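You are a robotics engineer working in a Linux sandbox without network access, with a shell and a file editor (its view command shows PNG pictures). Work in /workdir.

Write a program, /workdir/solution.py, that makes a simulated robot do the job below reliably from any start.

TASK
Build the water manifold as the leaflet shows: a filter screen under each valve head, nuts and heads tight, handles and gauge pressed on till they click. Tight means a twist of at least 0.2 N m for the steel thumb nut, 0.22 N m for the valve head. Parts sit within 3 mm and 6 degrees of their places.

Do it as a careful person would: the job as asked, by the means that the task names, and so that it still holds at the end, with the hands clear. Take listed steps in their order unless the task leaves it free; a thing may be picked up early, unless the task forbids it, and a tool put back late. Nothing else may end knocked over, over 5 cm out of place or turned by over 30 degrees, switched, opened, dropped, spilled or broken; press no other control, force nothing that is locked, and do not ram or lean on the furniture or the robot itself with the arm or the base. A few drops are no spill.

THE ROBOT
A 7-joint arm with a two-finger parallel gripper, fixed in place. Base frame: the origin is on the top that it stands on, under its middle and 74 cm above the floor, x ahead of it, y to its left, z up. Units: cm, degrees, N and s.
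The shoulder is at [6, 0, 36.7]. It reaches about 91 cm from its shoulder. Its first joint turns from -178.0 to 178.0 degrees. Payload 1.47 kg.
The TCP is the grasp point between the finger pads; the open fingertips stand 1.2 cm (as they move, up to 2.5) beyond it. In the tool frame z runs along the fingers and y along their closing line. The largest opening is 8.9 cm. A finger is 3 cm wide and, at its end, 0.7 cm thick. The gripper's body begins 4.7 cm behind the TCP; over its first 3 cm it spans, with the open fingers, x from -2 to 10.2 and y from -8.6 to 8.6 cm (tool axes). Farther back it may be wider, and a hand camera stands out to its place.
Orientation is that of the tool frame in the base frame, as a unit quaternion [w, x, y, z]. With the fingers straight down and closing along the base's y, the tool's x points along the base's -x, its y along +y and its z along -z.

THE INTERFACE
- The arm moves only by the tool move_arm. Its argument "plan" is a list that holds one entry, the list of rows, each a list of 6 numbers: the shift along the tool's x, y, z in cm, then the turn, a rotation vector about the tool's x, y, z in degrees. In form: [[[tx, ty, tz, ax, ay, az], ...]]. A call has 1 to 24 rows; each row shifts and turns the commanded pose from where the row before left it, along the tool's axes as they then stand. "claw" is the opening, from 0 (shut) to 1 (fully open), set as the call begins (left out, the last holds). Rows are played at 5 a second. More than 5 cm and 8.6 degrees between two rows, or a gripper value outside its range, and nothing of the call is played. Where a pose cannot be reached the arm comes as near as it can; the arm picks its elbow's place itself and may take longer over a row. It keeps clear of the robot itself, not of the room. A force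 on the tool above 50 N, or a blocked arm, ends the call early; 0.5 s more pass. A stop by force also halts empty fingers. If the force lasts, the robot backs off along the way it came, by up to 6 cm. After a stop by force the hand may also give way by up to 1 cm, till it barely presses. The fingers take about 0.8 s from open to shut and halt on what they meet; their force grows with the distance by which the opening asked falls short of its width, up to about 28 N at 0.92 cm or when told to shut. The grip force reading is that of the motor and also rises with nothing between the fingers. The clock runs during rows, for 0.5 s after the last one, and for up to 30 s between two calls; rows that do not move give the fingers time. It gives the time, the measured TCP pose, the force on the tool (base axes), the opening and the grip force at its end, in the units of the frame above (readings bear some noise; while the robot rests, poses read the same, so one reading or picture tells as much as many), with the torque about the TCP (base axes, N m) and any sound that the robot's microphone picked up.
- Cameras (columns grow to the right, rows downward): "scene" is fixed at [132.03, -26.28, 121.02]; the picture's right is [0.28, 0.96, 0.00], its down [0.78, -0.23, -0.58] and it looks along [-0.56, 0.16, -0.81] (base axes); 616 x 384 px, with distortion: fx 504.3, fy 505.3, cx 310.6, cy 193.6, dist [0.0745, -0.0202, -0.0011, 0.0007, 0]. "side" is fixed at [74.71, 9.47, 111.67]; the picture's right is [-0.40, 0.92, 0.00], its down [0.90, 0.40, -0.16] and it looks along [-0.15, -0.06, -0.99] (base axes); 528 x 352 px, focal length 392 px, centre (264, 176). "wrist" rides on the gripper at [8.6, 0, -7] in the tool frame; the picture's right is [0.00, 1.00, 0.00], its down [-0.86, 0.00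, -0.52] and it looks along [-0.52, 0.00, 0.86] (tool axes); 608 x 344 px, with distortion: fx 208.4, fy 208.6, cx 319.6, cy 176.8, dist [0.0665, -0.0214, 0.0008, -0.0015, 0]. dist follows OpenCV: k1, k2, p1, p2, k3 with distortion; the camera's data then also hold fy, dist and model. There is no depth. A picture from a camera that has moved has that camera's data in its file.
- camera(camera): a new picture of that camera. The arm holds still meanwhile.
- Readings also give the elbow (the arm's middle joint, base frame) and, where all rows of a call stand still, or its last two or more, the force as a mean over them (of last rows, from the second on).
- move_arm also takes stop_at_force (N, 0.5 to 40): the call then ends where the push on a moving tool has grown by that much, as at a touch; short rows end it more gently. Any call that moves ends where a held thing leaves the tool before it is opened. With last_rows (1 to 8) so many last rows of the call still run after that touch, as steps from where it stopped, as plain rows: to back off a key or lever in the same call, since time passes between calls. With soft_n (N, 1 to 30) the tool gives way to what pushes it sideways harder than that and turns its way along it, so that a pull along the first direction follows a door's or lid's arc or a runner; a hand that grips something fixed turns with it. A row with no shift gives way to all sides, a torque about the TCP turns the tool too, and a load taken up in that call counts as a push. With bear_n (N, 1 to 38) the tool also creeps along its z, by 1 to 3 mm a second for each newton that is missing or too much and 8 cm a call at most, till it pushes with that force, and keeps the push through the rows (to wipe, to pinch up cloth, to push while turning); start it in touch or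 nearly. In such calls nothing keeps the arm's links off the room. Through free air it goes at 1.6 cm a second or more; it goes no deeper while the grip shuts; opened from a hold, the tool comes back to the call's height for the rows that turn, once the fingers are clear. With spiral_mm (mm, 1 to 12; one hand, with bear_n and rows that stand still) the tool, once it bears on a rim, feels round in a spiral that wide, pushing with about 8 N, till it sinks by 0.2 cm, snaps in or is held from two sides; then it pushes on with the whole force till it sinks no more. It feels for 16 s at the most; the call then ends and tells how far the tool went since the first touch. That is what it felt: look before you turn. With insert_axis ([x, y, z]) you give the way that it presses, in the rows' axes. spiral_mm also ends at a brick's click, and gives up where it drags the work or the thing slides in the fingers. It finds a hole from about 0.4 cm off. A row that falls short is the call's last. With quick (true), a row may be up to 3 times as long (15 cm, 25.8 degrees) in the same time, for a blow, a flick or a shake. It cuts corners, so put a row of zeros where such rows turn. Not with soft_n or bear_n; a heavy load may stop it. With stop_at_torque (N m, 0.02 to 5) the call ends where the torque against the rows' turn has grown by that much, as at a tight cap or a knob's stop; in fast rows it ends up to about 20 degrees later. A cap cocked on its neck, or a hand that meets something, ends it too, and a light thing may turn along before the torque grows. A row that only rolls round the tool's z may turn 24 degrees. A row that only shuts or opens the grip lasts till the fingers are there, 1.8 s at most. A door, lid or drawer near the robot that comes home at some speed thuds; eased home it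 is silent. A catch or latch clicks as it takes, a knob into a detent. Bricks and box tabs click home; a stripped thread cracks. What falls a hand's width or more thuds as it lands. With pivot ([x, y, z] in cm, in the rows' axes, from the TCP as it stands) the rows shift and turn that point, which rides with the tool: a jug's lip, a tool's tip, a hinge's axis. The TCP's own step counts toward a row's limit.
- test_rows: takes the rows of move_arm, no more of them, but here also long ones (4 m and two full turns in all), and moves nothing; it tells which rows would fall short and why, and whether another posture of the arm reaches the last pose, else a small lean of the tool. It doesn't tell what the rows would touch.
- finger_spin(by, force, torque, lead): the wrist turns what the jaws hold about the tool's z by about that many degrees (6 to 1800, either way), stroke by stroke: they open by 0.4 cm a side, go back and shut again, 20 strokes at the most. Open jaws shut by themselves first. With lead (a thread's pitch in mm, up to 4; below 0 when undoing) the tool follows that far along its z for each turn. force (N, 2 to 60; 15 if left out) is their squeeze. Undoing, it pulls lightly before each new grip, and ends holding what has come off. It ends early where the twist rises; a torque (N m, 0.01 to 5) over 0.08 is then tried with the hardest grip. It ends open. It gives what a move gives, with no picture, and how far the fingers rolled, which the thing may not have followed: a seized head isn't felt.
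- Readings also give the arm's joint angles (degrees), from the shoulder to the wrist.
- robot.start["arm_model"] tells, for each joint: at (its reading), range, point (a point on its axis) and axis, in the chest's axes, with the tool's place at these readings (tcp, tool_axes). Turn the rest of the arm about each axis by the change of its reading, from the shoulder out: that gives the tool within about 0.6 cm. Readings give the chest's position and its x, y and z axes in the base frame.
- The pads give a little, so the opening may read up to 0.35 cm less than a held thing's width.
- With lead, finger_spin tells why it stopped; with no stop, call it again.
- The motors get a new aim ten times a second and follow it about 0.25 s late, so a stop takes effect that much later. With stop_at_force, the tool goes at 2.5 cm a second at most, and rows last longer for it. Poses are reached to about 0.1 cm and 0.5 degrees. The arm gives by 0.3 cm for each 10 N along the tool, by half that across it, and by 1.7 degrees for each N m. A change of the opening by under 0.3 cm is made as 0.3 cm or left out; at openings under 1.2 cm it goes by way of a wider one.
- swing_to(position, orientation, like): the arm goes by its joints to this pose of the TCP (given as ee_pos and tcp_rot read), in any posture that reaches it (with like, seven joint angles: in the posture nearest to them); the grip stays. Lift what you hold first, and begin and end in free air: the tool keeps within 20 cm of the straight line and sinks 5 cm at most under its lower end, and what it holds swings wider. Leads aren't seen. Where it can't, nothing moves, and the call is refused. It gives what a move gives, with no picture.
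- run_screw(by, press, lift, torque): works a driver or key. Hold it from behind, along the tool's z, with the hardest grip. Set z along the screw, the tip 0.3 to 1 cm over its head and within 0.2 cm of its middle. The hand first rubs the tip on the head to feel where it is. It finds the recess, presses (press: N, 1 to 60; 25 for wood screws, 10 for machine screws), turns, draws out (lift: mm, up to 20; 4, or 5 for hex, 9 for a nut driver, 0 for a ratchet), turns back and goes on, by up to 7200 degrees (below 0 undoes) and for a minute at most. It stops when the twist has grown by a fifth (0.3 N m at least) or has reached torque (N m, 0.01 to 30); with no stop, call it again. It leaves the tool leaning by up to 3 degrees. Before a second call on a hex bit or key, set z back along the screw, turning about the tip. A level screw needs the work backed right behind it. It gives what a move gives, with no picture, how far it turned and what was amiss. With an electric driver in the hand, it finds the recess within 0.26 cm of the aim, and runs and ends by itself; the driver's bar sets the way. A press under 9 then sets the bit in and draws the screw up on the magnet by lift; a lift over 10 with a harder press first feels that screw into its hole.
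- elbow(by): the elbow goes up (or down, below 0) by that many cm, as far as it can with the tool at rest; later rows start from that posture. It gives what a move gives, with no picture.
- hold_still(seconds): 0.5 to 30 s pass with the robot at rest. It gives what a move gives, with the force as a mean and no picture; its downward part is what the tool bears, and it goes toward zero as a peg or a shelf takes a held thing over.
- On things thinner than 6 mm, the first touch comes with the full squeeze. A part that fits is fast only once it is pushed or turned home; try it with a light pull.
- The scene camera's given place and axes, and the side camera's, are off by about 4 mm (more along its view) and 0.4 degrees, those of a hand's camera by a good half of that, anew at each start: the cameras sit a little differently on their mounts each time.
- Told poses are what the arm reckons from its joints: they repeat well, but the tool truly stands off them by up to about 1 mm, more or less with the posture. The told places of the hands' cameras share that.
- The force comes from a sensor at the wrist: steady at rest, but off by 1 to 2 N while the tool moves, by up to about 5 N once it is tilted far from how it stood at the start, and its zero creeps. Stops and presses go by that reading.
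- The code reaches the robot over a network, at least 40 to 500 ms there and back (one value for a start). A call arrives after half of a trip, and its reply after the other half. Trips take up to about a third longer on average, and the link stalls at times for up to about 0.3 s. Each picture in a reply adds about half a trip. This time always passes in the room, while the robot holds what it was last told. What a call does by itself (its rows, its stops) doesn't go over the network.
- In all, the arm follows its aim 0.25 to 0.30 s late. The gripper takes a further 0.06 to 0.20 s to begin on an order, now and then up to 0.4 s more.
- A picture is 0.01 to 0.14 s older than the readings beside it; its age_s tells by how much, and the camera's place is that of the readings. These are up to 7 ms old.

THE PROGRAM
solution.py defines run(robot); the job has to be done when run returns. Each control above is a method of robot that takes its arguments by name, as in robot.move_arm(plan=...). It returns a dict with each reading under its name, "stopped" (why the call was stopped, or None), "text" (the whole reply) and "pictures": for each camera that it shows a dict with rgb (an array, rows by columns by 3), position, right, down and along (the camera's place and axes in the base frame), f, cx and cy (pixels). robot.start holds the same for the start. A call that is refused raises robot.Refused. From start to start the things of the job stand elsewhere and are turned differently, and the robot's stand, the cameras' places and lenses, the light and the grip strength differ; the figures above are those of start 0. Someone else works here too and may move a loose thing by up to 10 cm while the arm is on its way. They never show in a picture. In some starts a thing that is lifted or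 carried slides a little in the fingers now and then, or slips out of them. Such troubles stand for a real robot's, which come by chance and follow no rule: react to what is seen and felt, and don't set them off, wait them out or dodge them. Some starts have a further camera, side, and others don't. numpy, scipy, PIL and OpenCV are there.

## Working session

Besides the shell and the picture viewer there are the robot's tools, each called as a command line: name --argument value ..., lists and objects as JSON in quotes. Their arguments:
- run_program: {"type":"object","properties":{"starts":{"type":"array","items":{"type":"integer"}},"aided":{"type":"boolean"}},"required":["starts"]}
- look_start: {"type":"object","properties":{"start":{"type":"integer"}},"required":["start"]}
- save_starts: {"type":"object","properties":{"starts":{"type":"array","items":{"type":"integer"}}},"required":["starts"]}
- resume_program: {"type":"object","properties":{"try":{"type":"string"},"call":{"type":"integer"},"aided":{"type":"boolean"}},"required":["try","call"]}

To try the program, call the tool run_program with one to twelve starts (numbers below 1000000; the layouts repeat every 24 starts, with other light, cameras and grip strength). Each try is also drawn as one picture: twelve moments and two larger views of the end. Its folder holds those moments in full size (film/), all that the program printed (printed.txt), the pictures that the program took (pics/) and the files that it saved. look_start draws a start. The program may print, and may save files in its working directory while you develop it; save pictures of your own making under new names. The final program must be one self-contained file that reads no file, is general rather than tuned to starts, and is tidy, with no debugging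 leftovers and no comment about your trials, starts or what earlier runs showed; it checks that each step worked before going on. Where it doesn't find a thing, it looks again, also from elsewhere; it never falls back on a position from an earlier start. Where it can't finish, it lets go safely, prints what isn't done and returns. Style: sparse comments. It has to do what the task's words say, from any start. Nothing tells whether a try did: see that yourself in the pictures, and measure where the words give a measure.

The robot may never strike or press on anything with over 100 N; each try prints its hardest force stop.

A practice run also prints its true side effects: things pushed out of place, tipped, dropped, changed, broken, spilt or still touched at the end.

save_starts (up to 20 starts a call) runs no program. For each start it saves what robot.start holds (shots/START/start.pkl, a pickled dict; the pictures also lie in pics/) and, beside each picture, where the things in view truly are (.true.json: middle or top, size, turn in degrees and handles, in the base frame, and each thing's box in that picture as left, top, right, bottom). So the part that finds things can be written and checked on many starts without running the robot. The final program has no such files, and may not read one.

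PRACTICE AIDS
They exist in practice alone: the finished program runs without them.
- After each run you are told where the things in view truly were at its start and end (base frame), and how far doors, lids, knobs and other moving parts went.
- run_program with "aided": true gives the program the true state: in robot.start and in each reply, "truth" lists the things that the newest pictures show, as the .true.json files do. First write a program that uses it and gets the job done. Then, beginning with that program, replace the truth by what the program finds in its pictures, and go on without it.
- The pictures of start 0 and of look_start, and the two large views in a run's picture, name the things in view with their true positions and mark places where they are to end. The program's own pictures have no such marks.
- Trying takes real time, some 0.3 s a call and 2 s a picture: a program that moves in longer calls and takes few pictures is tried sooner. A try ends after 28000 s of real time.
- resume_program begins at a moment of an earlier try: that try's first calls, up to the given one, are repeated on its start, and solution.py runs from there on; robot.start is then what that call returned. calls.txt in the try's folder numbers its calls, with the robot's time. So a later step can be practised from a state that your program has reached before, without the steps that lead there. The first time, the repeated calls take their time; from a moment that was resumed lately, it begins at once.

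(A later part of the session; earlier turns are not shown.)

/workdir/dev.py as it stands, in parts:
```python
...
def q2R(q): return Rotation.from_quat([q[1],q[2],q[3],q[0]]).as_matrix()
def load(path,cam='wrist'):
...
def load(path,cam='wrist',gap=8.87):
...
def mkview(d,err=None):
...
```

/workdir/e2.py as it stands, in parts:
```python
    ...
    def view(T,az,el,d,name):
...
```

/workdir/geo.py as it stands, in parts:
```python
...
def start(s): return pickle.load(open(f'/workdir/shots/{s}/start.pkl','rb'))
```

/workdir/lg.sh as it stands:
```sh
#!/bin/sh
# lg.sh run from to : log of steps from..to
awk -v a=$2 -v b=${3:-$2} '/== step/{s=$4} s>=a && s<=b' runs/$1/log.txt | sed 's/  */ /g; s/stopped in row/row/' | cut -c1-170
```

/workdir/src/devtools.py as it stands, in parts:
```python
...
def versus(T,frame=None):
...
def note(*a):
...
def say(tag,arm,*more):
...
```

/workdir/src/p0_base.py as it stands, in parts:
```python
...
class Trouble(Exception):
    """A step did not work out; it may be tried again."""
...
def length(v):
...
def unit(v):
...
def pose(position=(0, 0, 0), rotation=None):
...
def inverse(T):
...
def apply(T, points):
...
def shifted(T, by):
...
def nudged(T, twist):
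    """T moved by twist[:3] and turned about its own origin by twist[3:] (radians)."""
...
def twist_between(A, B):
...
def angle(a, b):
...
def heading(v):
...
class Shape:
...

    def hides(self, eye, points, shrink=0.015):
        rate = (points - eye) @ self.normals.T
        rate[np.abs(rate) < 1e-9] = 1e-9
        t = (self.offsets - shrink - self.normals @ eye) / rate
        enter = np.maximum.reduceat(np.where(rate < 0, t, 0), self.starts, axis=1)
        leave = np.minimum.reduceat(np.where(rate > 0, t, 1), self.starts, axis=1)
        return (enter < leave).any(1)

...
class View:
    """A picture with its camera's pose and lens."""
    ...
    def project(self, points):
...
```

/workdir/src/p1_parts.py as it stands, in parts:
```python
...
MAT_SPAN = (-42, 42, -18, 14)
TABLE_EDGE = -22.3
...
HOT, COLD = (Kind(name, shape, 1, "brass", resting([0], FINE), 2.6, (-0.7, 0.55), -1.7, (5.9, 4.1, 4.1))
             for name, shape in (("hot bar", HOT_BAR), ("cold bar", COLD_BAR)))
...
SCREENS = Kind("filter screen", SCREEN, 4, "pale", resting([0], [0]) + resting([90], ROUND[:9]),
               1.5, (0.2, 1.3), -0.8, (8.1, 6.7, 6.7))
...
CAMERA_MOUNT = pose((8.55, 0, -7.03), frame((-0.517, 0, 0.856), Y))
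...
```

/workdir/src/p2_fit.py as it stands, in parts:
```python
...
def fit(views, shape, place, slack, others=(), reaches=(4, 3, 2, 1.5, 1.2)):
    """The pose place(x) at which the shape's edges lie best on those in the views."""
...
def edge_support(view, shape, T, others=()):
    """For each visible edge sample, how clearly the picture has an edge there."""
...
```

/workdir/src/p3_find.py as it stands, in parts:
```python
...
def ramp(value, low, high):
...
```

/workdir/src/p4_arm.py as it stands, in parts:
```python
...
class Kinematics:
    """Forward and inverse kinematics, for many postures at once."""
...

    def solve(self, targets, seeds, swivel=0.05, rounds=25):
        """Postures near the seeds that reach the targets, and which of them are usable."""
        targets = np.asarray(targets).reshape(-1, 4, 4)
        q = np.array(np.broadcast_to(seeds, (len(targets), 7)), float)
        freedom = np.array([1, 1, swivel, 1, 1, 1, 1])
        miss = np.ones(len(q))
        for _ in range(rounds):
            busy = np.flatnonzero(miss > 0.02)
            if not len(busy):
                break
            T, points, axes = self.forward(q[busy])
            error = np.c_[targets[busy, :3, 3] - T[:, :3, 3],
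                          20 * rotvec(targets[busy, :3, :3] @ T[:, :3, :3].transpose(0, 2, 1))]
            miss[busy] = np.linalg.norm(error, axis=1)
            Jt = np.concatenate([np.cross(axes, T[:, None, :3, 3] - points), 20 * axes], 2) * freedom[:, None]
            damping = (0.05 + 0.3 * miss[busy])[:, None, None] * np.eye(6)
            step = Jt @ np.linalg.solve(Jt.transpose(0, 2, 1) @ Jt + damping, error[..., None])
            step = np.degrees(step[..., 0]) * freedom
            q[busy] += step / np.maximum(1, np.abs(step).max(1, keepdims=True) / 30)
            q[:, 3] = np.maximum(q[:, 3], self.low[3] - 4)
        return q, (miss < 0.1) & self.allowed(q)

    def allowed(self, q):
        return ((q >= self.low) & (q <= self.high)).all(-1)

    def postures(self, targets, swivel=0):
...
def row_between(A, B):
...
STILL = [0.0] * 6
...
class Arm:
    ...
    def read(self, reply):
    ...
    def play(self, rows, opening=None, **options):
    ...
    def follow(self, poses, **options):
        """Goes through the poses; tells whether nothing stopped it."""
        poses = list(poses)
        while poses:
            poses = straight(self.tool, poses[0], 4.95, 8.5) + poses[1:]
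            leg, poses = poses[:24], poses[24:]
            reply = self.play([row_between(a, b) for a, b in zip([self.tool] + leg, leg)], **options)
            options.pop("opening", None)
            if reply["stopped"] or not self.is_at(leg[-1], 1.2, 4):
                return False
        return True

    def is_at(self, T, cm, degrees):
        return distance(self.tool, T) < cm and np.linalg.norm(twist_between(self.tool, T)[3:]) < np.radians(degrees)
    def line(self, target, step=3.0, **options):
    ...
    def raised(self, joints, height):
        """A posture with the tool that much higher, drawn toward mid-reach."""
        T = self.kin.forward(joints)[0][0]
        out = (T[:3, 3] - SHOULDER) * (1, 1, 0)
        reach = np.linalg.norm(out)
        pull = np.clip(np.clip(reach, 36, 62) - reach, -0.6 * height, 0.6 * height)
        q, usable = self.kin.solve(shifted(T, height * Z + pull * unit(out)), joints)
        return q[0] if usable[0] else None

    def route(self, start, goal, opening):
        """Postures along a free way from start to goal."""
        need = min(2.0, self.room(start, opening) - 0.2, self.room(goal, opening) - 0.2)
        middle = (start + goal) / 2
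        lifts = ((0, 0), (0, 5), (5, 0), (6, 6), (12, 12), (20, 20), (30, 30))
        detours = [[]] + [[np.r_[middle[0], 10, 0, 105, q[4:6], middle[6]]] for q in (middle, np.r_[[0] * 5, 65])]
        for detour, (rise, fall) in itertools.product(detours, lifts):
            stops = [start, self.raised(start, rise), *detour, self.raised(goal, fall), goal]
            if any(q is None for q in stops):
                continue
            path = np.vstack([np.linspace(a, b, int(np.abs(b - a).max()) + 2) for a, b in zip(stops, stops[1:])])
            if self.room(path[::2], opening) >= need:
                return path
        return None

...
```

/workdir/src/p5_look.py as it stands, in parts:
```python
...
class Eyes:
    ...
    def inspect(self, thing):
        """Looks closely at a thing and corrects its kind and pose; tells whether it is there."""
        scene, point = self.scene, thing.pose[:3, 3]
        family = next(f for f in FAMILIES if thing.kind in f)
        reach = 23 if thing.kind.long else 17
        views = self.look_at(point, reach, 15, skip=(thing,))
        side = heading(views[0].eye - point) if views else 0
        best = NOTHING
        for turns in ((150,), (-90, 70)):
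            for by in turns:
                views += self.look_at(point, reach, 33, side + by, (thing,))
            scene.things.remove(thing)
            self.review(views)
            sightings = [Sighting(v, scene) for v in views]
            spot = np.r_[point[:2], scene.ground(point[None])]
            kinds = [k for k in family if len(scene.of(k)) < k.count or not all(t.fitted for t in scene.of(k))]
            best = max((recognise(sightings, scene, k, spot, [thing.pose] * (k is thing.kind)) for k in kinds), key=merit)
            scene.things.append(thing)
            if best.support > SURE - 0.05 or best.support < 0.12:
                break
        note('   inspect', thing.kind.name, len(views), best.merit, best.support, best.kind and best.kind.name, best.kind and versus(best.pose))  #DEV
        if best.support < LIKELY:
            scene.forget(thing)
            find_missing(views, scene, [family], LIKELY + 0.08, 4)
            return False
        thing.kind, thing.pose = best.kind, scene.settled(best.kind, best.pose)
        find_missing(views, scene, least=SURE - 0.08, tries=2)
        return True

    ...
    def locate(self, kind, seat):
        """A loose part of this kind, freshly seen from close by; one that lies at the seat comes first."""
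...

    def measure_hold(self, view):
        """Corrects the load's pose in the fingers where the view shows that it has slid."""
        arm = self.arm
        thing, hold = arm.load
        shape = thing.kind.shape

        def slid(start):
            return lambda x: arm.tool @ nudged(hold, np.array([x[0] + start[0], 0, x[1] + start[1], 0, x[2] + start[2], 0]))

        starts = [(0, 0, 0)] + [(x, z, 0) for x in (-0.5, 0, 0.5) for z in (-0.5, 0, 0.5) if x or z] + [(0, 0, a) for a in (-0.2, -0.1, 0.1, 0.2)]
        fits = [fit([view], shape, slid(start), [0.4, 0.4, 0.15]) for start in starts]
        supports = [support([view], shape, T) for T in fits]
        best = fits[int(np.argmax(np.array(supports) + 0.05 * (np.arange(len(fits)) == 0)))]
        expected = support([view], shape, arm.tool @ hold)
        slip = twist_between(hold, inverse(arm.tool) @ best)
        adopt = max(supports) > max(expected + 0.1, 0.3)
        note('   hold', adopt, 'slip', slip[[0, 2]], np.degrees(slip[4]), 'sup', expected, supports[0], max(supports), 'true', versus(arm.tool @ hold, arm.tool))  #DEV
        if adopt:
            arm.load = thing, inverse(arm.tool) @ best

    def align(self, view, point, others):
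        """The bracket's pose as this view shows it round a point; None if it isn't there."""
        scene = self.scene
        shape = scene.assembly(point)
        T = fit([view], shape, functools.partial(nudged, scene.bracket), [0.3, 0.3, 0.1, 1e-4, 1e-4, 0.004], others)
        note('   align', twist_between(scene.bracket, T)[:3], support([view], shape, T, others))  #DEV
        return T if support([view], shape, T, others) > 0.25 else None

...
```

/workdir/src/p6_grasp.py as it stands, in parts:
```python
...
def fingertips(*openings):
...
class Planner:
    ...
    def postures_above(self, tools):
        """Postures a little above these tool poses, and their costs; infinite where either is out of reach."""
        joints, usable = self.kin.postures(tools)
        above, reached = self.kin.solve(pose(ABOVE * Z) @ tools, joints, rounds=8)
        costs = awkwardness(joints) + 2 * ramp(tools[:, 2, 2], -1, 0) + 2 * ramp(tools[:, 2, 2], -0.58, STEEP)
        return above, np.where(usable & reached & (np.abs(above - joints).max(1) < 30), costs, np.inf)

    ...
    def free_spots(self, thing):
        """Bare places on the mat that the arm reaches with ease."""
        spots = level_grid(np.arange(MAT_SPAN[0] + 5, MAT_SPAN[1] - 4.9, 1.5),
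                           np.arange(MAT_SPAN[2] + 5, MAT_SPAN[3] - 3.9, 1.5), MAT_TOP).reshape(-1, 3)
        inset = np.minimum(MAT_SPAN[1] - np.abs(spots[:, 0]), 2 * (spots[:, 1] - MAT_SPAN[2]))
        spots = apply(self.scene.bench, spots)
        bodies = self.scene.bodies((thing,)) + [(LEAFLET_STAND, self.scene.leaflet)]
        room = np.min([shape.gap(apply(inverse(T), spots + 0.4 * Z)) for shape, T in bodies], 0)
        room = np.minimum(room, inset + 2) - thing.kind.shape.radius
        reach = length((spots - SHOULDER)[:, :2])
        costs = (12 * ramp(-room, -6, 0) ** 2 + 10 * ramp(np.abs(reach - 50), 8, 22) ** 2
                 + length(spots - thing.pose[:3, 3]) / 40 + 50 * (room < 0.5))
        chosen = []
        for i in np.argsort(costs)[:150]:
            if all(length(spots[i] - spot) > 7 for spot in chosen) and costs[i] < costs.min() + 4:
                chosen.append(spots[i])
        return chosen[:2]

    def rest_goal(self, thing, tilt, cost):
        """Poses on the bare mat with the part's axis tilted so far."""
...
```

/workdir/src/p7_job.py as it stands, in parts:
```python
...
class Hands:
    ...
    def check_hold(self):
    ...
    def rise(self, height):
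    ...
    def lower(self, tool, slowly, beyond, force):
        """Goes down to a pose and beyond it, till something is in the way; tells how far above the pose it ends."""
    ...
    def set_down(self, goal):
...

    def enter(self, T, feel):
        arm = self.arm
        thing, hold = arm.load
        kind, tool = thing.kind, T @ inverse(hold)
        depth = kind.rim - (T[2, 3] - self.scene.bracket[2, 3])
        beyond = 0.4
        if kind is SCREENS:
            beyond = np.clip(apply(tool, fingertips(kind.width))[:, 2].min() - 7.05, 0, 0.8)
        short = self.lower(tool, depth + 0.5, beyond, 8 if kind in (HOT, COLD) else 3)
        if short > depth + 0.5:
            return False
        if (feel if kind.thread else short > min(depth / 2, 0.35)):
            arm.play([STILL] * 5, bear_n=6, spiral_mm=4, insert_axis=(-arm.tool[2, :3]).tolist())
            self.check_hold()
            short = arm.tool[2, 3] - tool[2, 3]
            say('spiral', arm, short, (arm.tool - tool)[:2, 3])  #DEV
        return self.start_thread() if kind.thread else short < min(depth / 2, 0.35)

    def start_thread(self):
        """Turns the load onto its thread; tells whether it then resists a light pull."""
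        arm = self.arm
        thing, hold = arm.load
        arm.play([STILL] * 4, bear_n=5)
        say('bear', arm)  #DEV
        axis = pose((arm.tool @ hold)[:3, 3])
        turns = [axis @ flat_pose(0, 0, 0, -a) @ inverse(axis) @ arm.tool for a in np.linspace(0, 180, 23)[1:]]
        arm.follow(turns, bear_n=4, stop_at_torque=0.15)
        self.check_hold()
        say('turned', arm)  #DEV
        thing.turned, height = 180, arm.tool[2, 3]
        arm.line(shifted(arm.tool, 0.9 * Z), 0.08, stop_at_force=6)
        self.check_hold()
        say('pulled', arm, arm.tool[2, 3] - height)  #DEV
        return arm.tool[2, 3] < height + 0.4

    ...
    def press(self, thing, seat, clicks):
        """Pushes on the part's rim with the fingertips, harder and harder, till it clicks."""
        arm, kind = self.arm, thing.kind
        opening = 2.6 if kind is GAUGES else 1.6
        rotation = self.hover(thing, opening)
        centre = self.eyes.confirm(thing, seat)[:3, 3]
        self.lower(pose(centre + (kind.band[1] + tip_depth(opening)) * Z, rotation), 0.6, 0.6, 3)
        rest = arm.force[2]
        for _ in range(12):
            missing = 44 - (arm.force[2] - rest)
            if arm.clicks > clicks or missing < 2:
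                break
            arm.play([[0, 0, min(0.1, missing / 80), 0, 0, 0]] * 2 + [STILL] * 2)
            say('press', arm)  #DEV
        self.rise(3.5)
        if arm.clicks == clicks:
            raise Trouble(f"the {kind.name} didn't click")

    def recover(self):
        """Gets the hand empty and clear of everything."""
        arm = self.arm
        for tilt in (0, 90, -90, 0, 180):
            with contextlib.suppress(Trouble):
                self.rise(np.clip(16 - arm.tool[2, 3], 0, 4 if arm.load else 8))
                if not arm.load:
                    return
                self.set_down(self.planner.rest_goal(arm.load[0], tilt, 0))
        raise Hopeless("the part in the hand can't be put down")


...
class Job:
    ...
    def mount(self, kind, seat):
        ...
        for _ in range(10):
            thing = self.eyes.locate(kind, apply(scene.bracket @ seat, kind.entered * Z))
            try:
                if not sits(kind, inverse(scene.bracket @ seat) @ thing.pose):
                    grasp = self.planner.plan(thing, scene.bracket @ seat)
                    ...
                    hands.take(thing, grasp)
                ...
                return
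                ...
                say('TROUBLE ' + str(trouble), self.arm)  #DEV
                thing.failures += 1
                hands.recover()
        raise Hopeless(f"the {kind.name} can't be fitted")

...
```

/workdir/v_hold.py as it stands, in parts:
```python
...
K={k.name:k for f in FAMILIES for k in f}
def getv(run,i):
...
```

View /workdir/tmp/a.png

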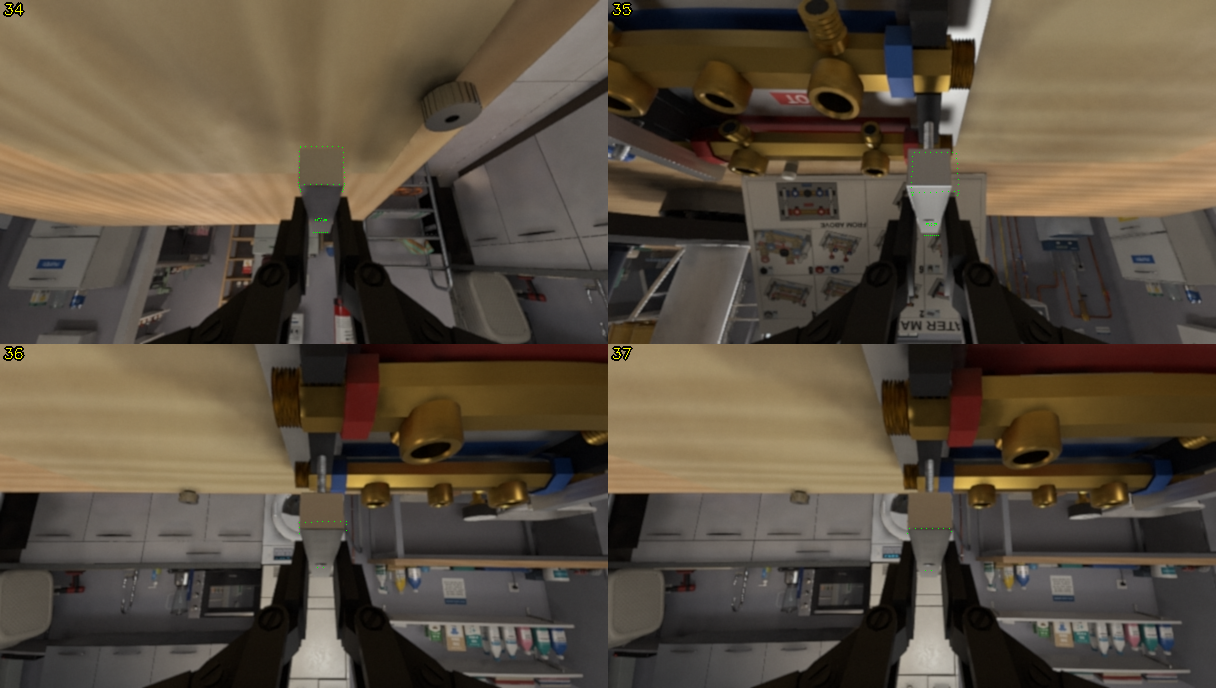

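```bash
cd /workdir && cat > st_hold.py <<'EOF'
from v_hold import *
for run in sorted(glob.glob('runs/'+sys.argv[1]+'*')):
    run=run[5:]; M=None; n=0; mv=[]
    for i in range(len(glob.glob('runs/%s/w*.pkl'%run))):
        d=pickle.load(open('runs/%s/w%03d.pkl'%(run,i),'rb'))
        if M is None:
            st=pickle.load(open('shots/0/start.pkl','rb'))
        m=inverse(d['tool'])@d['told']; mv.append(m[:3,3])
        if d['load'] and d['truth']:
            T=d['tool']@d['load'][1]; name=d['things'][d['load'][0]][0]
            t=min(d['truth'],key=lambda t:length(t['centre']-T[:3,3])); e=(t['centre']-apply(T,(0,-.53,.57) if name in('hot bar','cold bar') else (0,0,0)))@d['tool'][:3,:3]
            dt=t['tilt']-angle(T[:3,2],Z)
            if length(e)<3 and (length(e)>.24 or abs(dt)>2.5): print(run,i,name,e.round(2),t['tilt'],round(angle(T[:3,2],Z)))
    mv=np.array(mv); e=length(mv-np.median(mv,0)); print(run,'moving',np.percentile(e,[50,90,97,100]).round(3),np.flatnonzero(e>.05))
EOF
python st_hold.py 017; grep -h "hold True" runs/017*/log.txt | sed 's/  */ /g' | cut -c1-150; grep -c spiral runs/017*/log.txt; grep -h "heard" runs/017*/log.txt | sed 's/.*F/F/' | tr '\n' ';'
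```

```text
017_start0 moving [0.041 0.078 0.121 0.159] [  2   4   6  10  12  13  16  23  24  26  31  36  39  40  41  42  43  46
  52  54  56  61  62  64  66  72  75  83  84  85  88  96  98 104 105 106
 107 109 114 117 118 119 121 123 128 136 137 142 144 151 153 154 159]
017_start10 moving [0.042 0.096 0.123 0.254] [  0   1   3   4   6   7   9  11  12  16  26  27  29  30  31  32  37  38
  39  40  44  45  47  48  52  53  54  55  56  59  60  61  63  64  67  68
  69  72  73  74  75  76  77  79  80  81  82  87  88  96 102 103 105 110
 111 116 117 118 122 123 124 127 132 148 149]
017_start3 35 clamp bar [ 0.07 -0.14  0.28] 0 0
017_start3 36 clamp bar [-0.2   0.01  0.2 ] 11 0
017_start3 37 clamp bar [ 0.17  0.1  -0.21] 12 0
017_start3 38 clamp bar [ 0.24  0.   -0.2 ] 12 0
017_start3 39 clamp bar [ 0.27 -0.24 -0.22] 77 90
017_start3 57 thumb nut [ 0.05 -0.02 -0.  ] 7 0
017_start3 moving [0.044 0.077 0.116 0.319] [  3   4   8   9  10  11  12  13  16  18  19  30  31  33  35  36  39  40
  41  42  43  46  48  49  53  55  58  60  62  66  67  75  77  81  90  91
  97 102 103 107 108 110 113 115 116 120 123 124 127 129 131 134 135 136
 137 141 145 147 148 149 153 154 156 160 161 168 171 172]
017_start6 42 thumb nut [-0.07 -0.04 -0.06] 6 0
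017_start6 moving [0.044 0.08  0.128 0.186] [  1   3   5   7   8   9  10  11  13  14  15  19  28  31  32  33  35  38
  39  40  48  56  58  64  66  71  74  79  80  83  87  88  90  91  92  95
 106 107 108 110 113 115 120 121 122 124 127 128 131 132 133 134 137 138
 142 147 149 152]
 29 hold True slip [-0.13 0.15] -0.47 sup 0.44 0.63 0.64 true mp bar [-0.05 0.01 0.1 ] tilt 0/0
 34 hold True slip [-0.06 0.14] 0.01 sup 0.56 0.73 0.74 true mp bar [ 0. -0.05 -0.01] tilt 0/0
 48 hold True slip [-0.11 0.04] 0.94 sup 0.56 0.65 0.66 true mb nut [-0.1 0.05 0. ] tilt 0/0
118 hold True slip [ 0.09 -0.04] -1.89 sup 0.5 0.61 0.61 true e head [ 0.14 -0. -0.01] tilt 11/12
 40 hold True slip [-0.02 0.16] 1.58 sup 0.52 0.63 0.63 true mb nut [0.13 0.08 0.06] tilt 0/0
 79 hold True slip [-0.17 0.08] 0.97 sup 0.39 0.49 0.5 true e head [-0.15 0.02 -0.01] tilt 1/0
148 hold True slip [-0.01 0.12] 1.42 sup 0.31 0.45 0.46 true ?
 28 hold True slip [-0.11 -0.08] -1.74 sup 0.16 0.41 0.41 true mp bar [-0.09 0.18 -0.07] tilt 2/4
 35 hold True slip [ 0.21 -0.2 ] 10.79 sup 0.14 0.34 0.57 true mp bar [ 0.07 -0.14 0.28] tilt 0/0
 36 hold True slip [-0.45 0.44] 0.47 sup 0.12 0.2 0.51 true mp bar [-0.2 0.01 0.2 ] tilt 11/0
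 39 hold True slip [-0.04 0.06] -1.94 sup 0.02 0.45 0.54 true mp bar [ 0.27 -0.24 -0.22] tilt 77/90
 56 hold True slip [-0.02 -0.03] -5.97 sup 0.39 0.42 0.5 true mb nut [ 0.09 -0.12 -0.03] tilt 1/0
 87 hold True slip [-0.05 0.03] -4.4 sup 0.43 0.59 0.59 true screen [ 0.18 -0.02 -0.06] tilt 1/0
143 hold True slip [ 0.06 -0.14] -1.24 sup 0.24 0.37 0.37 true e head [ 0.03 -0.07 -0.03] tilt 90/90
 22 hold True slip [ 0.03 -0.03] -1.0 sup 0.26 0.37 0.37 true er bar [-0. -0.53 -0.54] tilt 0/0
 29 hold True slip [-0.05 0.08] -0.19 sup 0.63 0.74 0.74 true mp bar [-0.03 0. -0.03] tilt 0/0
 34 hold True slip [-0.04 0.12] -1.07 sup 0.5 0.66 0.66 true mp bar [-0.01 -0.04 0.07] tilt 1/0
 41 hold True slip [-0.1 0.07] 0.76 sup 0.63 0.73 0.75 true mb nut [ 0. 0.01 -0.05] tilt 1/0
 42 hold True slip [-0.06 -0.01] 7.03 sup 0.21 0.65 0.66 true mb nut [-0.07 -0.04 -0.06] tilt 6/0
 48 hold True slip [-0.2 0.03] 1.58 sup 0.35 0.6 0.62 true mb nut [-0.1 0.12 -0.04] tilt 0/0
 49 hold True slip [0.07 0.11] -1.4 sup 0.1 0.75 0.75 true mb nut [0.15 0.02 0.01] tilt 2/0
runs/017_start0/log.txt:1
runs/017_start10/log.txt:1
runs/017_start3/log.txt:4
runs/017_start6/log.txt:2
F [-10.0, 1.8, 24.2] gap 1.64  heard: snap;F [-6.8, -0.2, 21.1] gap 1.61  heard: snap;F [-5.2, -0.5, 19.0] gap 1.21  heard: snap;F [-13.3, -0.2, 30.5] gap 1.12  heard: snap;F [-6.9, 0.6, 21.4] gap 2.88  heard: snap;F [-5.2, -3.3, 19.9] gap 1.16  heard: snap;F [-5.0, 0.5, 17.5] gap 1.65  heard: snap;F [-2.5, -3.0, 20.7] gap 1.49  heard: snap;F [-9.0, -3.4, 21.2] gap 1.65  heard: snap;F [-4.4, 0.1, 15.1] gap 2.21  heard: snap;F [-2.5, -0.4, 16.2] gap 1.44  heard: snap;F [-6.2, 0.5, 27.2] gap 1.48  heard: snap;F [-13.4, 1.2, 35.7] gap 1.66  heard: snap;F [-13.0, -4.2, 35.4] gap 1.63  heard: snap;F [-6.5, -0.3, 19.6] gap 1.07  heard: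 snap;F [-8.6, -0.9, 33.4] gap 2.33  heard: snap;
```

```bash
cd /workdir && ./lg.sh 017_start3 4 5 | grep "plan\|inspect\|step"; python - <<'EOF'
from v_hold import *
st=pickle.load(open('shots/0/start.pkl','rb'))
for L in (0,3,6,10):
    st=pickle.load(open(f'shots/{L}/start.pkl','rb')); v=View(st['pictures']['wrist']); M=inverse(pose(st['ee_pos'],q2R(st['tcp_rot'])))@v.told; print(twist_between(CAMERA_MOUNT,M).round(4),st['pictures']['wrist'].keys() if L==0 else '')
v=getv('017_start3',26); print([ (t['name'],t['centre']) for t in v.d['truth'] if 'nut' in t['name']], apply(inverse(v.d['bracket']),(70.8,1.5,2)))
EOF
python v_hold.py 017_start3 "[25,26,141,148]" 1
```

```text
 45 == step 4 thumb nut (10.3, 0) call 140 t 346.8 wall 508 cpu 98 mem 245 things 20
 47 inspect thumb nut 2 0.91 0.45 thumb nut mb nut [0. 0.11 0.05] tilt 0/0
 47 plan 1.07 final tilt 0.0 open 4.8 at [ -8.71 -14.18 2.11] 0.0
 52 == step 5 thumb nut (-10.3, 0) call 167 t 547.5 wall 879 cpu 101 mem 245 things 20
 54 inspect thumb nut 2 1.51 0.5 thumb nut mb nut [-0.03 0.07 0.02] tilt 0/0
 54 plan 8.38 0.0 tilt 37.5 open 4.8 at [-30.08 -18.11 2.08] 0.0
 59 inspect thumb nut 2 1.0 0.47 thumb nut mb nut [-0.05 -0. -0.03] tilt 0/0
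 59 plan 0.67 final tilt 0.0 open 4.8 at [21.44 -7.09 2.11] 0.0
[-0.01   -0.03    0.01   -0.002   0.0004  0.0008] dict_keys(['position', 'right', 'down', 'along', 'f', 'cx', 'cy', 'fy', 'dist', 'model', 'age_s', 'rgb'])
[-0.     -0.0242 -0.01    0.0017 -0.0001 -0.0006] 
[-0.03    0.      0.01   -0.0013 -0.0004  0.0011] 
[ 0.02    0.03   -0.      0.0003  0.0002  0.002 ] 
[('steel thumb nut', [70.8, 1.7, 2.1]), ('steel thumb nut', [87.9, -11.6, 2.1])] [ -8.78127887 -14.13077512   2.        ]
```

View /workdir/tmp/a.png

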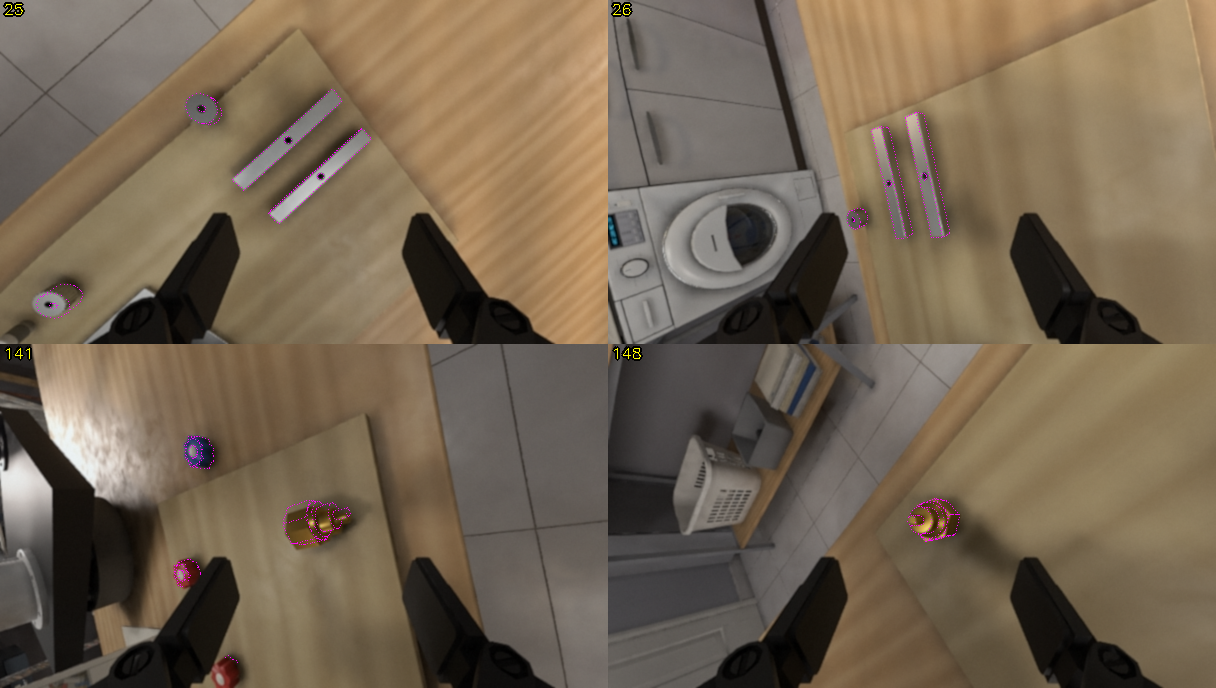

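```bash
cd /workdir && python - <<'EOF'
from v_hold import *
A=[]
for L in range(24):
    st=pickle.load(open(f'shots/{L}/start.pkl','rb')); v=View(st['pictures']['wrist']); T=pose(st['ee_pos'],q2R(st['tcp_rot'])); k=Kinematics(st); C=v.told@inverse(CAMERA_MOUNT)
    A.append(np.r_[row_between(T,C),row_between(k.tool,C),row_between(k.tool,T)])
    if L<2: print(st['ee_pos'],st['tcp_rot'],st['pictures']['wrist']['position'],st['pictures']['wrist']['right'],st['arm_model']['tcp'],st['chest position'])
A=np.array(A); np.set_printoptions(suppress=True,linewidth=200); print(A.mean(0).round(3).reshape(3,6)); print(A.std(0).round(3).reshape(3,6))
for run in ('017_start0','017_start6'):
  B=[]
  for i in range(150):
    d=pickle.load(open('runs/%s/w%03d.pkl'%(run,i),'rb')); B.append(row_between(d['tool'],d['told']@inverse(CAMERA_MOUNT)))
  print(np.mean(B,0).round(3),np.std(B,0).round(3))
EOF
```

```text
[37.39, 34.18, 32.06] [0.0, 0.0, 1.0, 0.0] [28.85 34.15 39.08] [8.0e-04 1.0e+00 2.1e-03] [37.41, 34.16, -4.63] [0.01, 0.0, 36.72]
[46.23, -2.74, 33.57] [0.0, -0.001, 1.0, 0.0] [37.68 -2.75 40.59] [-2.2e-03  1.0e+00  1.0e-04] [46.23, -2.77, -3.13] [0.02, -0.01, 36.68]
[[-0.011 -0.011  0.002  0.004 -0.004  0.017]
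 [-0.006 -0.009  0.002  0.    -0.007  0.009]
 [ 0.005  0.002 -0.    -0.004 -0.003 -0.008]]
[[0.016 0.018 0.018 0.066 0.053 0.055]
 [0.018 0.017 0.02  0.06  0.048 0.052]
 [0.016 0.013 0.015 0.027 0.017 0.038]]
[-0.004 -0.021 -0.002  0.022 -0.005  0.1  ] [0.027 0.031 0.034 0.11  0.11  0.077]
[-0.003 -0.012 -0.001  0.015 -0.007  0.026] [0.029 0.03  0.035 0.076 0.076 0.093]
```

```bash
cd /workdir && cat > t_hold.py <<'EOF'
from v_hold import *
np.set_printoptions(suppress=True,linewidth=200)
rows=collections.defaultdict(list)
for run in sorted(glob.glob('runs/'+sys.argv[1]+'*')):
    run=run[5:]; prev=None
    for i in range(len(glob.glob('runs/%s/w*.pkl'%run))):
        d=pickle.load(open('runs/%s/w%03d.pkl'%(run,i),'rb'))
        if not d['load']: prev=None; continue
        if prev is None: prev=d['load'][1]; k=0
        k+=1
        if k>2: continue
        v=mkview(d); hold=prev; tool=v.told@inverse(CAMERA_MOUNT); name=d['things'][d['load'][0]][0]; shape=K[name].shape
        def slid(s): return lambda x: tool@nudged(hold,np.array([x[0]+s[0],0,x[1]+s[1],0,x[2]+s[2],0]))
        starts=[(0,0,0)]+[(x,z,0) for x in(-.5,0,.5) for z in(-.5,0,.5) if x or z]+[(0,0,a) for a in(-.2,-.1,.1,.2)]
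        fits=[fit([v],shape,slid(s),[.4,.4,.15]) for s in starts]
        e0=edge_support(v,shape,tool@hold); n=len(e0)
        S=[(lambda e:e.sum()/max(len(e),n))(edge_support(v,shape,T)) for T in fits]; b=int(np.argmax(S))
        tw=lambda T:(twist_between(hold,inverse(tool)@T)[[0,2,4]]*(1,1,57.3))
        t=min(d['truth'],key=lambda t:length(t['centre']-(tool@hold)[:3,3])) if d['truth'] else None
        e=(t['centre']-apply(tool@hold,(0,-.53,.57) if name in('hot bar','cold bar') else (0,0,0)))@tool[:3,:3] if t else np.full(3,9)
        rows[name].append(np.r_[tw(fits[0]),e0.mean(),S[0]-e0.mean(),S[b]-S[0]])
        if S[b]>e0.mean()+.08: print(run[4:],i,name,'%.2f %.2f %.2f'%(e0.mean(),S[0],S[b]),tw(fits[0]).round(2),tw(fits[b]).round(2),*((e.round(2),t['tilt'],round(angle((tool@hold)[:3,2],Z))) if length(e)<2 else ()))
for n,r in rows.items(): print(n,len(r),np.median(r,0).round(2),np.std(r,0).round(2))
EOF
python t_hold.py 017
```

```text
start0 29 clamp bar 0.42 0.58 0.61 [-0.1   0.11 -0.47] [-0.11  0.13 -0.52] [-0.04  0.06  0.09] 0 0
start0 34 clamp bar 0.63 0.74 0.74 [-0.06  0.09 -0.06] [-0.05  0.1  -0.27] [-0.01 -0.05 -0.03] 0 0
start0 35 clamp bar 0.64 0.79 0.79 [-0.07  0.12 -0.34] [-0.07  0.12 -0.34] [-0.01 -0.01  0.01] 0 0
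start0 48 thumb nut 0.57 0.66 0.66 [-0.09  0.01  1.05] [-0.08  0.    1.32] [-0.09  0.07 -0.02] 0 0
start0 117 valve head 0.48 0.57 0.57 [-0.03  0.06 -1.33] [-0.03  0.06 -1.33] [ 0.07  0.02 -0.04] 108 110
start0 118 valve head 0.49 0.61 0.62 [ 0.02  0.01 -2.14] [ 0.    0.03 -1.87] [ 0.05 -0.02  0.07] 11 12
start10 40 thumb nut 0.54 0.63 0.64 [-0.05  0.11  1.53] [-0.04  0.1   1.94] [0.09 0.08 0.01] 0 0
start10 47 thumb nut 0.56 0.64 0.66 [-0.1   0.08  1.27] [-0.07  0.06  1.88] [ 0.05  0.07 -0.01] 0 0
start10 114 valve head 0.44 0.52 0.52 [-0.16  0.16  0.31] [-0.16  0.16  0.33] [-0.1  -0.02  0.13] 90 90
start3 28 clamp bar 0.25 0.43 0.43 [-0.06 -0.   -1.63] [-0.06 -0.   -1.63] [-0.01  0.18 -0.02] 2 4
start3 29 clamp bar 0.36 0.51 0.51 [-0.16  0.1  -2.28] [-0.16  0.1  -2.28] [-0.05 -0.05 -0.05] 2 1
start3 50 thumb nut 0.53 0.61 0.61 [-0.14  0.12 -0.64] [-0.14  0.12 -0.64] [0.09 0.   0.03] 0 0
start3 87 filter screen 0.44 0.60 0.60 [-0.05  0.02 -4.33] [-0.05  0.02 -4.33] [ 0.18  0.01 -0.08] 1 0
start3 123 valve head 0.40 0.44 0.50 [-0.26  0.28 -1.07] [-0.26  0.28 -0.98] [-0.04  0.02  0.18] 12 12
start3 143 valve head 0.28 0.38 0.38 [ 0.02 -0.08 -1.42] [-0.03 -0.03 -1.48] [ 0.01 -0.04  0.01] 90 90
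start6 22 cold bar 0.32 0.40 0.40 [ 0.02 -0.02 -1.13] [ 0.02 -0.02 -1.13] [-0.02  0.03  0.05] 0 0
start6 29 clamp bar 0.62 0.74 0.74 [-0.07  0.09 -0.36] [-0.07  0.09 -0.36] [-0.05 -0.01 -0.03] 0 0
start6 34 clamp bar 0.53 0.66 0.67 [-0.05  0.1  -1.16] [-0.09  0.17 -0.1 ] [-0.02 -0.01  0.04] 1 0
start6 35 clamp bar 0.65 0.70 0.73 [ 0.07 -0.06 -2.6 ] [ 0.05 -0.03 -2.17] [ 0.01 -0.03  0.02] 1 1
start6 41 thumb nut 0.64 0.71 0.76 [-0.11  0.06  0.7 ] [-0.14  0.09  0.21] [-0.    0.01 -0.05] 1 0
start6 48 thumb nut 0.53 0.61 0.63 [-0.05  0.05  1.72] [-0.07  0.07  1.32] [-0.04  0.03  0.06] 0 0
start6 49 thumb nut 0.68 0.76 0.77 [-0.11  0.09  0.09] [-0.1   0.08  0.51] [-0.06  0.04  0.01] 2 2
hot bar 8 [-0.    0.03 -0.61  0.4   0.03  0.  ] [0.02 0.05 0.24 0.07 0.02 0.01]
cold bar 8 [ 0.03  0.   -0.84  0.35  0.04  0.  ] [0.01 0.05 0.74 0.06 0.02 0.01]
clamp bar 18 [-0.06  0.09 -0.4   0.52  0.07  0.  ] [0.08 0.1  0.79 0.1  0.06 0.02]
thumb nut 18 [-0.06  0.06  0.66  0.56  0.05  0.  ] [0.05 0.04 1.57 0.08 0.03 0.01]
filter screen 32 [-0.04  0.04  0.04  0.59  0.01  0.  ] [0.04 0.04 1.14 0.07 0.03 0.01]
valve head 66 [-0.02  0.01  0.03  0.46  0.01  0.  ] [0.06 0.07 0.84 0.08 0.03 0.01]
red handle 14 [-0.01  0.03  0.53  0.5   0.01  0.  ] [0.06 0.05 0.92 0.03 0.02 0.  ]
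blue handle 12 [ 0.05 -0.03  0.7   0.49  0.02  0.  ] [0.06 0.06 0.51 0.03 0.02 0.01]
gauge 6 [ 0.04 -0.    0.67  0.59  0.02  0.  ] [0.07 0.04 0.48 0.03 0.01 0.01]
```

```bash
cd /workdir && ./lg.sh 017_start6 4 5 | grep -v "align\|spin\|inspect" | head -42; python - <<'EOF'
from v_hold import *
for i in (40,41,42,48,49):
    d=getv('017_start6',i).d; print(i,np.round(row_between(d['tool'],d['told']@inverse(CAMERA_MOUNT)),2),d['joints'])
EOF
```

```text
 36 == step 4 thumb nut (10.3, 0) call 94 t 224.7 wall 293 cpu 62 mem 204 things 20
 38 plan 1.08 final tilt 0.0 open 4.8 at [ -7.95 -14.87 2.11] 0.0
 39 recheck [-0.04 0.01 0. ] 0.56 mb nut [ 0.02 -0.05 -0.01] tilt 0/0
 39 lower 0.04 [ 0.06 -0.03] t 244.5 B [ -7.98 -14.86 4.1 ] F [0.4, 0.2, 0.4] gap 4.88 
 39 shut t 246.6 B [ -7.98 -14.85 4.1 ] F [0.4, 0.0, 0.5] gap 2.48 
 39 lifted t 248.2 B [ -7.9 -14.83 9.06] F [0.3, 0.0, -0.3] gap 2.48 
 40 hold False slip [-0.06 -0.01] 1.4 sup 0.51 0.56 0.56 true mb nut [-0.12 0.03 -0.03] tilt 0/0
 40 carried t 251.1 B [10.27 0.06 15.24] F [0.3, 0.0, -0.4] gap 2.48 
 41 hold True slip [-0.1 0.07] 0.76 sup 0.63 0.73 0.75 true mb nut [ 0. 0.01 -0.05] tilt 1/0
 41 lower 0.07 [ 0.04 -0.02] t 256.0 B [10.29 -0.1 10.41] F [0.2, -0.2, 0.7] gap 2.37 row 12: touch
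 41 bear t 257.6 B [10.28 -0.1 10.41] F [-0.6, -0.5, 3.3] gap 2.37 
 41 turned t 262.9 B [10.28 0.09 10.36] F [-0.2, -2.9, 3.4] gap 2.37 
 41 pulled 0.76 t 266.1 B [10.27 0.06 11.12] F [0.2, 0.1, -0.3] gap 2.37 
 41 carried t 272.9 B [10.35 -0.08 15.3 ] F [0.4, -0.1, -0.4] gap 2.33 
 42 hold True slip [-0.06 -0.01] 7.03 sup 0.21 0.65 0.66 true mb nut [-0.07 -0.04 -0.06] tilt 6/0
 42 lower 0.12 [ 0.04 -0.04] t 277.8 B [10.38 -0.41 10.42] F [0.4, -0.3, -0.3] gap 2.33 row 12: touch
 42 spiral -0.06 [ 0.05 -0.07] t 295.2 B [10.35 -0.39 10.24] F [-2.0, 1.1, 6.0] gap 2.33 the tool went since the first touch: [0.0, 0.0, 0.0]
 42 bear t 296.8 B [10.35 -0.4 10.24] F [-1.9, 0.9, 6.2] gap 2.33 
 42 turned t 302.1 B [10.13 0.31 10.18] F [-4.4, 2.8, 6.7] gap 2.33 
 42 pulled 0.0 t 303.6 B [10.13 0.33 10.18] F [-1.0, 2.6, 0.8] gap 2.33 row 4: touch
 42 released t 305.4 B [ 9.95 0.37 10.19] F [0.3, 0.0, 0.2] gap 3.85 
 43 confirm 0.55 [ 0.02 -0.12 8.17] 0.37 mb nut [-0.09 -0.13 0.13] tilt 0/0
 43 lower 0.08 [0.03 0.04] t 313.4 B [10.29 -0.21 10.25] F [0.1, 0.0, 0.4] gap 3.85 
 44 confirm 0.56 [-0. -0.06 7.7 ] 0.79 mb nut [-0.06 -0.06 0.07] tilt 0/0
 44 == step 5 thumb nut (-10.3, 0) call 129 t 464.1 wall 703 cpu 65 mem 216 things 20
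 46 plan 1.64 final tilt 0.0 open 4.8 at [-24.56 -17.15 2.11] 0.0
 47 recheck [-0.05 -0.02 0. ] 0.55 mb nut [ 0.01 -0.04 -0.01] tilt 0/0
 47 lower -0.03 [-0.03 -0. ] t 480.0 B [-24.52 -17.08 4.03] F [0.4, -0.1, 0.8] gap 4.85 
 47 shut t 481.9 B [-24.52 -17.09 4.05] F [0.3, 0.4, 1.0] gap 2.41 
 47 lifted t 483.5 B [-24.52 -17.03 9. ] F [0.4, -0.1, 0.1] gap 2.41 
 48 hold True slip [-0.2 0.03] 1.58 sup 0.35 0.6 0.62 true mb nut [-0.1 0.12 -0.04] tilt 0/0
 48 carried t 487.9 B [-10.31 -0.38 15.47] F [0.5, 0.0, 0.2] gap 2.41 
 49 hold True slip [0.07 0.11] -1.4 sup 0.1 0.75 0.75 true mb nut [0.15 0.02 0.01] tilt 2/0
 49 lower 0.16 [0.1 0.01] t 492.7 B [-10.32 -0.19 10.46] F [0.6, 0.0, 0.5] gap 2.33 row 11: touch
 49 bear t 494.3 B [-10.31 -0.22 10.26] F [-2.1, -0.6, 7.0] gap 2.33 
 49 turned t 499.6 B [-10.33 0.36 10.23] F [-1.2, -3.4, 2.1] gap 2.33 
 49 pulled 0.0 t 501.6 B [-10.34 0.35 10.23] F [0.2, -2.7, 1.3] gap 2.33 row 6: touch
 49 released t 504.0 B [-10.17 0.16 10.12] F [0.6, 0.2, 0.7] gap 3.85 
 50 confirm 0.58 [-0.06 -0.07 8.15] 1.59 mb nut [-0.01 -0.04 0.02] tilt 0/0
 50 lower 0.0 [ 0.02 -0. ] t 510.9 B [-10.37 0.05 10.28] F [0.4, 0.1, 0.8] gap 3.85 
 51 confirm 0.59 [-0.05 -0. 7.7 ] 1.48 mb nut [ 0.03 0.01 -0.02] tilt 0/0
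40 [-0.01  0.01 -0.05 -0.05  0.    0.11] [  1.9  41.2  11.9 100.5 -12.7  39.9 -98.2]
41 [ 0.   -0.    0.   -0.11  0.1  -0.06] [ 11.2  -1.6   9.9 152.7   0.6  28.6 -44.5]
42 [ 0.01 -0.01  0.01  0.07  0.1   0.13] [ 33.7  -1.2 -12.5 151.9  -1.2  29.5 -42.5]
48 [-0.06  0.09 -0.1  -0.08 -0.02  0.02] [  -8.7   72.2   27.7   46.7  -29.    66.2 -124. ]
49 [ 0.01 -0.01  0.03  0.03  0.03 -0.  ] [-18.3  21.2  19.1 121.6 -12.8  40.3 -40.5]
```

```bash
cd /workdir && cat > ed.py <<'EOF'
def sub(f,a,b,n=1):
    p='/workdir/src/'+f; s=open(p).read()
    assert s.count(a)>=1 and (n==0 or s.count(a)==n),(f,s.count(a),a)
    open(p,'w').write(s.replace(a,b))
def between(f,a,b,new):
    p='/workdir/src/'+f; s=open(p).read(); i=s.index(a); j=s.index(b,i+1)
    open(p,'w').write(s[:i]+new+s[j:])
EOF
python - <<'EOF'
from ed import *
sub('p0_base.py','''    def hides(self, eye, points, shrink=0.015):
''','''    def hides(self, eye, points, shrink=0.015):
        if len(points) * len(self.offsets) > 2e5:
            return np.concatenate([self.hides(eye, half) for half in np.array_split(points, 2)])
''')
sub('p4_arm.py','''            leg, poses = poses[:24], poses[24:]
            reply = self.play([row_between(a, b) for a, b in zip([self.tool] + leg, leg)], **options)
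''','''            leg, poses = poses[:23], poses[23:]
            reply = self.play([row_between(a, b) for a, b in zip([self.tool] + leg, leg)] + [STILL], **options)
''')
sub('p4_arm.py','''            return False
        return self.is_at(T, 1.2, 4)
''','''            return False
        self.play([STILL])
        return self.is_at(T, 1.2, 4)
''')
sub('p4_arm.py','''    def solve(self, targets, seeds, swivel=0.05, rounds=25):''','''    def solve(self, targets, seeds, swivel=0.05, rounds=25, leeway=0):''')
sub('p4_arm.py','''        return q, (miss < 0.1) & self.allowed(q)

    def allowed(self, q):
        return ((q >= self.low) & (q <= self.high)).all(-1)
''','''        return q, (miss < 0.1) & ((q >= self.low - leeway) & (q <= self.high + leeway)).all(1)
''')
sub('p4_arm.py','''        q, usable = self.kin.solve(shifted(T, height * Z + pull * unit(out)), joints)
        return q[0] if usable[0] else None
''','''        q, usable = self.kin.solve(shifted(T, height * Z + pull * unit(out)), joints, leeway=5)
        return q[0] if usable[0] else self.raised(joints, height - 4) if height > 4 else joints
''')
sub('p4_arm.py','''            if any(q is None for q in stops):
                continue
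''','')
between('p5_look.py','    def measure_hold','    def align','''    def measure_hold(self, view):
        """Corrects the load's pose in the fingers where the view shows that it has slid."""
        arm = self.arm
        thing, hold = arm.load
        shape, expected = thing.kind.shape, arm.tool @ hold
        marks = edge_support(view, shape, expected)

        def slid(start, x):
            across, along, pitch = start + x
            return arm.tool @ nudged(hold, np.array([across, 0, along, 0, pitch, 0]))

        def gain(T):
            found = edge_support(view, shape, T)
            return (found.sum() - marks.sum()) / max(len(found), len(marks), 1)

        starts = [(0, 0, 0), *itertools.product((-0.6, 0, 0.6), (-0.4, 0.4, 1), [0]), (0, 0, -0.2), (0, 0, 0.2)]
        fits = [fit([view], shape, functools.partial(slid, start), [0.4, 0.4, 0.1]) for start in starts]
        best = max(fits, key=lambda T: gain(T) + 0.06 * (T is fits[0]))
        pixels = length(view.project(apply(best, shape.corners)) - view.project(apply(expected, shape.corners)))
        slip = twist_between(hold, inverse(arm.tool) @ best)  #DEV
        note('   hold', gain(best) > 0.08 and pixels.mean() > 1.6, 'slip', slip[[0, 2]], np.degrees(slip[4]), 'sup', marks.mean(), gain(best), 'px', pixels.mean(), 'true', versus(arm.tool @ hold, arm.tool))  #DEV
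        if gain(best) > 0.08 and pixels.mean() > 1.6:
            arm.load = thing, inverse(arm.tool) @ best

''')
sub('p5_look.py','''        side = heading(views[0].eye - point) if views else 0
''','''        if not views:
            thing.failures += 1
            raise Trouble(f"the {thing.kind.name} can't be looked at")
        side = heading(views[0].eye - point)
''')
sub('p6_grasp.py','''        inset = np.minimum(MAT_SPAN[1] - np.abs(spots[:, 0]), 2 * (spots[:, 1] - MAT_SPAN[2]))
''','''        inset, exposed = MAT_SPAN[1] - np.abs(spots[:, 0]), ramp(TABLE_EDGE - spots[:, 1], -20, -8)
''')
sub('p6_grasp.py','''/ 40 + 50 * (room < 0.5))''','''/ 40 + 1.5 * exposed + 50 * (room < 0.5))''')
sub('p6_grasp.py','''        return above, np.where(''','''        costs += ramp(-tools[:, 2, 0], 0.1, 0.6)  # the camera comes low
        return above, np.where(''')
between('p7_job.py','    def enter','    def start_thread','''    def enter(self, T, feel):
        """Lowers the load to this pose, feeling for the seat if it catches on the rim; tells whether it went in."""
        arm = self.arm
        thing, hold = arm.load
        kind, tool = thing.kind, T @ inverse(hold)
        depth = kind.rim - T[2, 3]
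        beyond, allowed = 0.4, min(depth / 2, 0.35)
        if kind is SCREENS:
            beyond = np.clip(apply(tool, fingertips(kind.width))[:, 2].min() - 7.05, 0, 0.8)
        short = self.lower(tool, depth + 0.5, beyond, 8 if kind in (HOT, COLD) else 3)
        if short > depth + 0.5:
            return False
        if kind.thread or short > allowed:
            short = self.bear(tool, soft_n=1)
        if short > allowed + 0.1 * bool(kind.thread) or kind.thread and feel:
            short = self.bear(tool, spiral_mm=4)
        return self.start_thread() if kind.thread else short < allowed

    def bear(self, tool, **options):
        arm = self.arm
        arm.play([STILL] * 7, bear_n=6, insert_axis=(-arm.tool[2, :3]).tolist(), **options)
        self.check_hold()
        say('bear %s' % options, arm, (arm.tool - tool)[:3, 3], angle(arm.tool[:3, 2], tool[:3, 2]))  #DEV
        return arm.tool[2, 3] - tool[2, 3]

''')
sub('p7_job.py','''        arm.play([STILL] * 4, bear_n=5)
        say('bear', arm)  #DEV
''','')
between('p7_job.py','        rest = arm.force[2]','        self.rise(3.5)','''        rest = arm.force
        for _ in range(14):
            sideways, missing = (arm.force - rest) * (1, 1, 0), 44 - (arm.force - rest)[2]
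            if arm.clicks > clicks or missing < 2:
                break
            arm.line(shifted(arm.tool, sideways / 150 - min(0.25, missing / 30) * Z), 0.13)
            say('press', arm)  #DEV
''')
sub('p7_job.py','''        for tilt in (0, 90, -90, 0, 180):''','''        for tilt in (0, 0, 0) if arm.load and arm.load[0].kind.long else (0, 90, -90, 0, 180):''')
sub('p7_job.py','''                self.set_down(self.planner.rest_goal(arm.load[0], tilt, 0))
''','''                return self.set_down(self.planner.rest_goal(arm.load[0], tilt, 0))
''')
sub('p7_job.py','''            thing = self.eyes.locate(kind, apply(scene.bracket @ seat, kind.entered * Z))
            try:
''','''            thing = None
            try:
                thing = self.eyes.locate(kind, apply(scene.bracket @ seat, kind.entered * Z))
''')
sub('p7_job.py','''                thing.failures += 1
''','''                if thing:
                    thing.failures += 1
''')
EOF
grep -n "allowed(" src/*.py; ./mk.sh; free -m
```

```text
               total        used        free      shared  buff/cache   available
Mem:            3984         343        3298          13         570        3641
Swap:              0           0           0
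```

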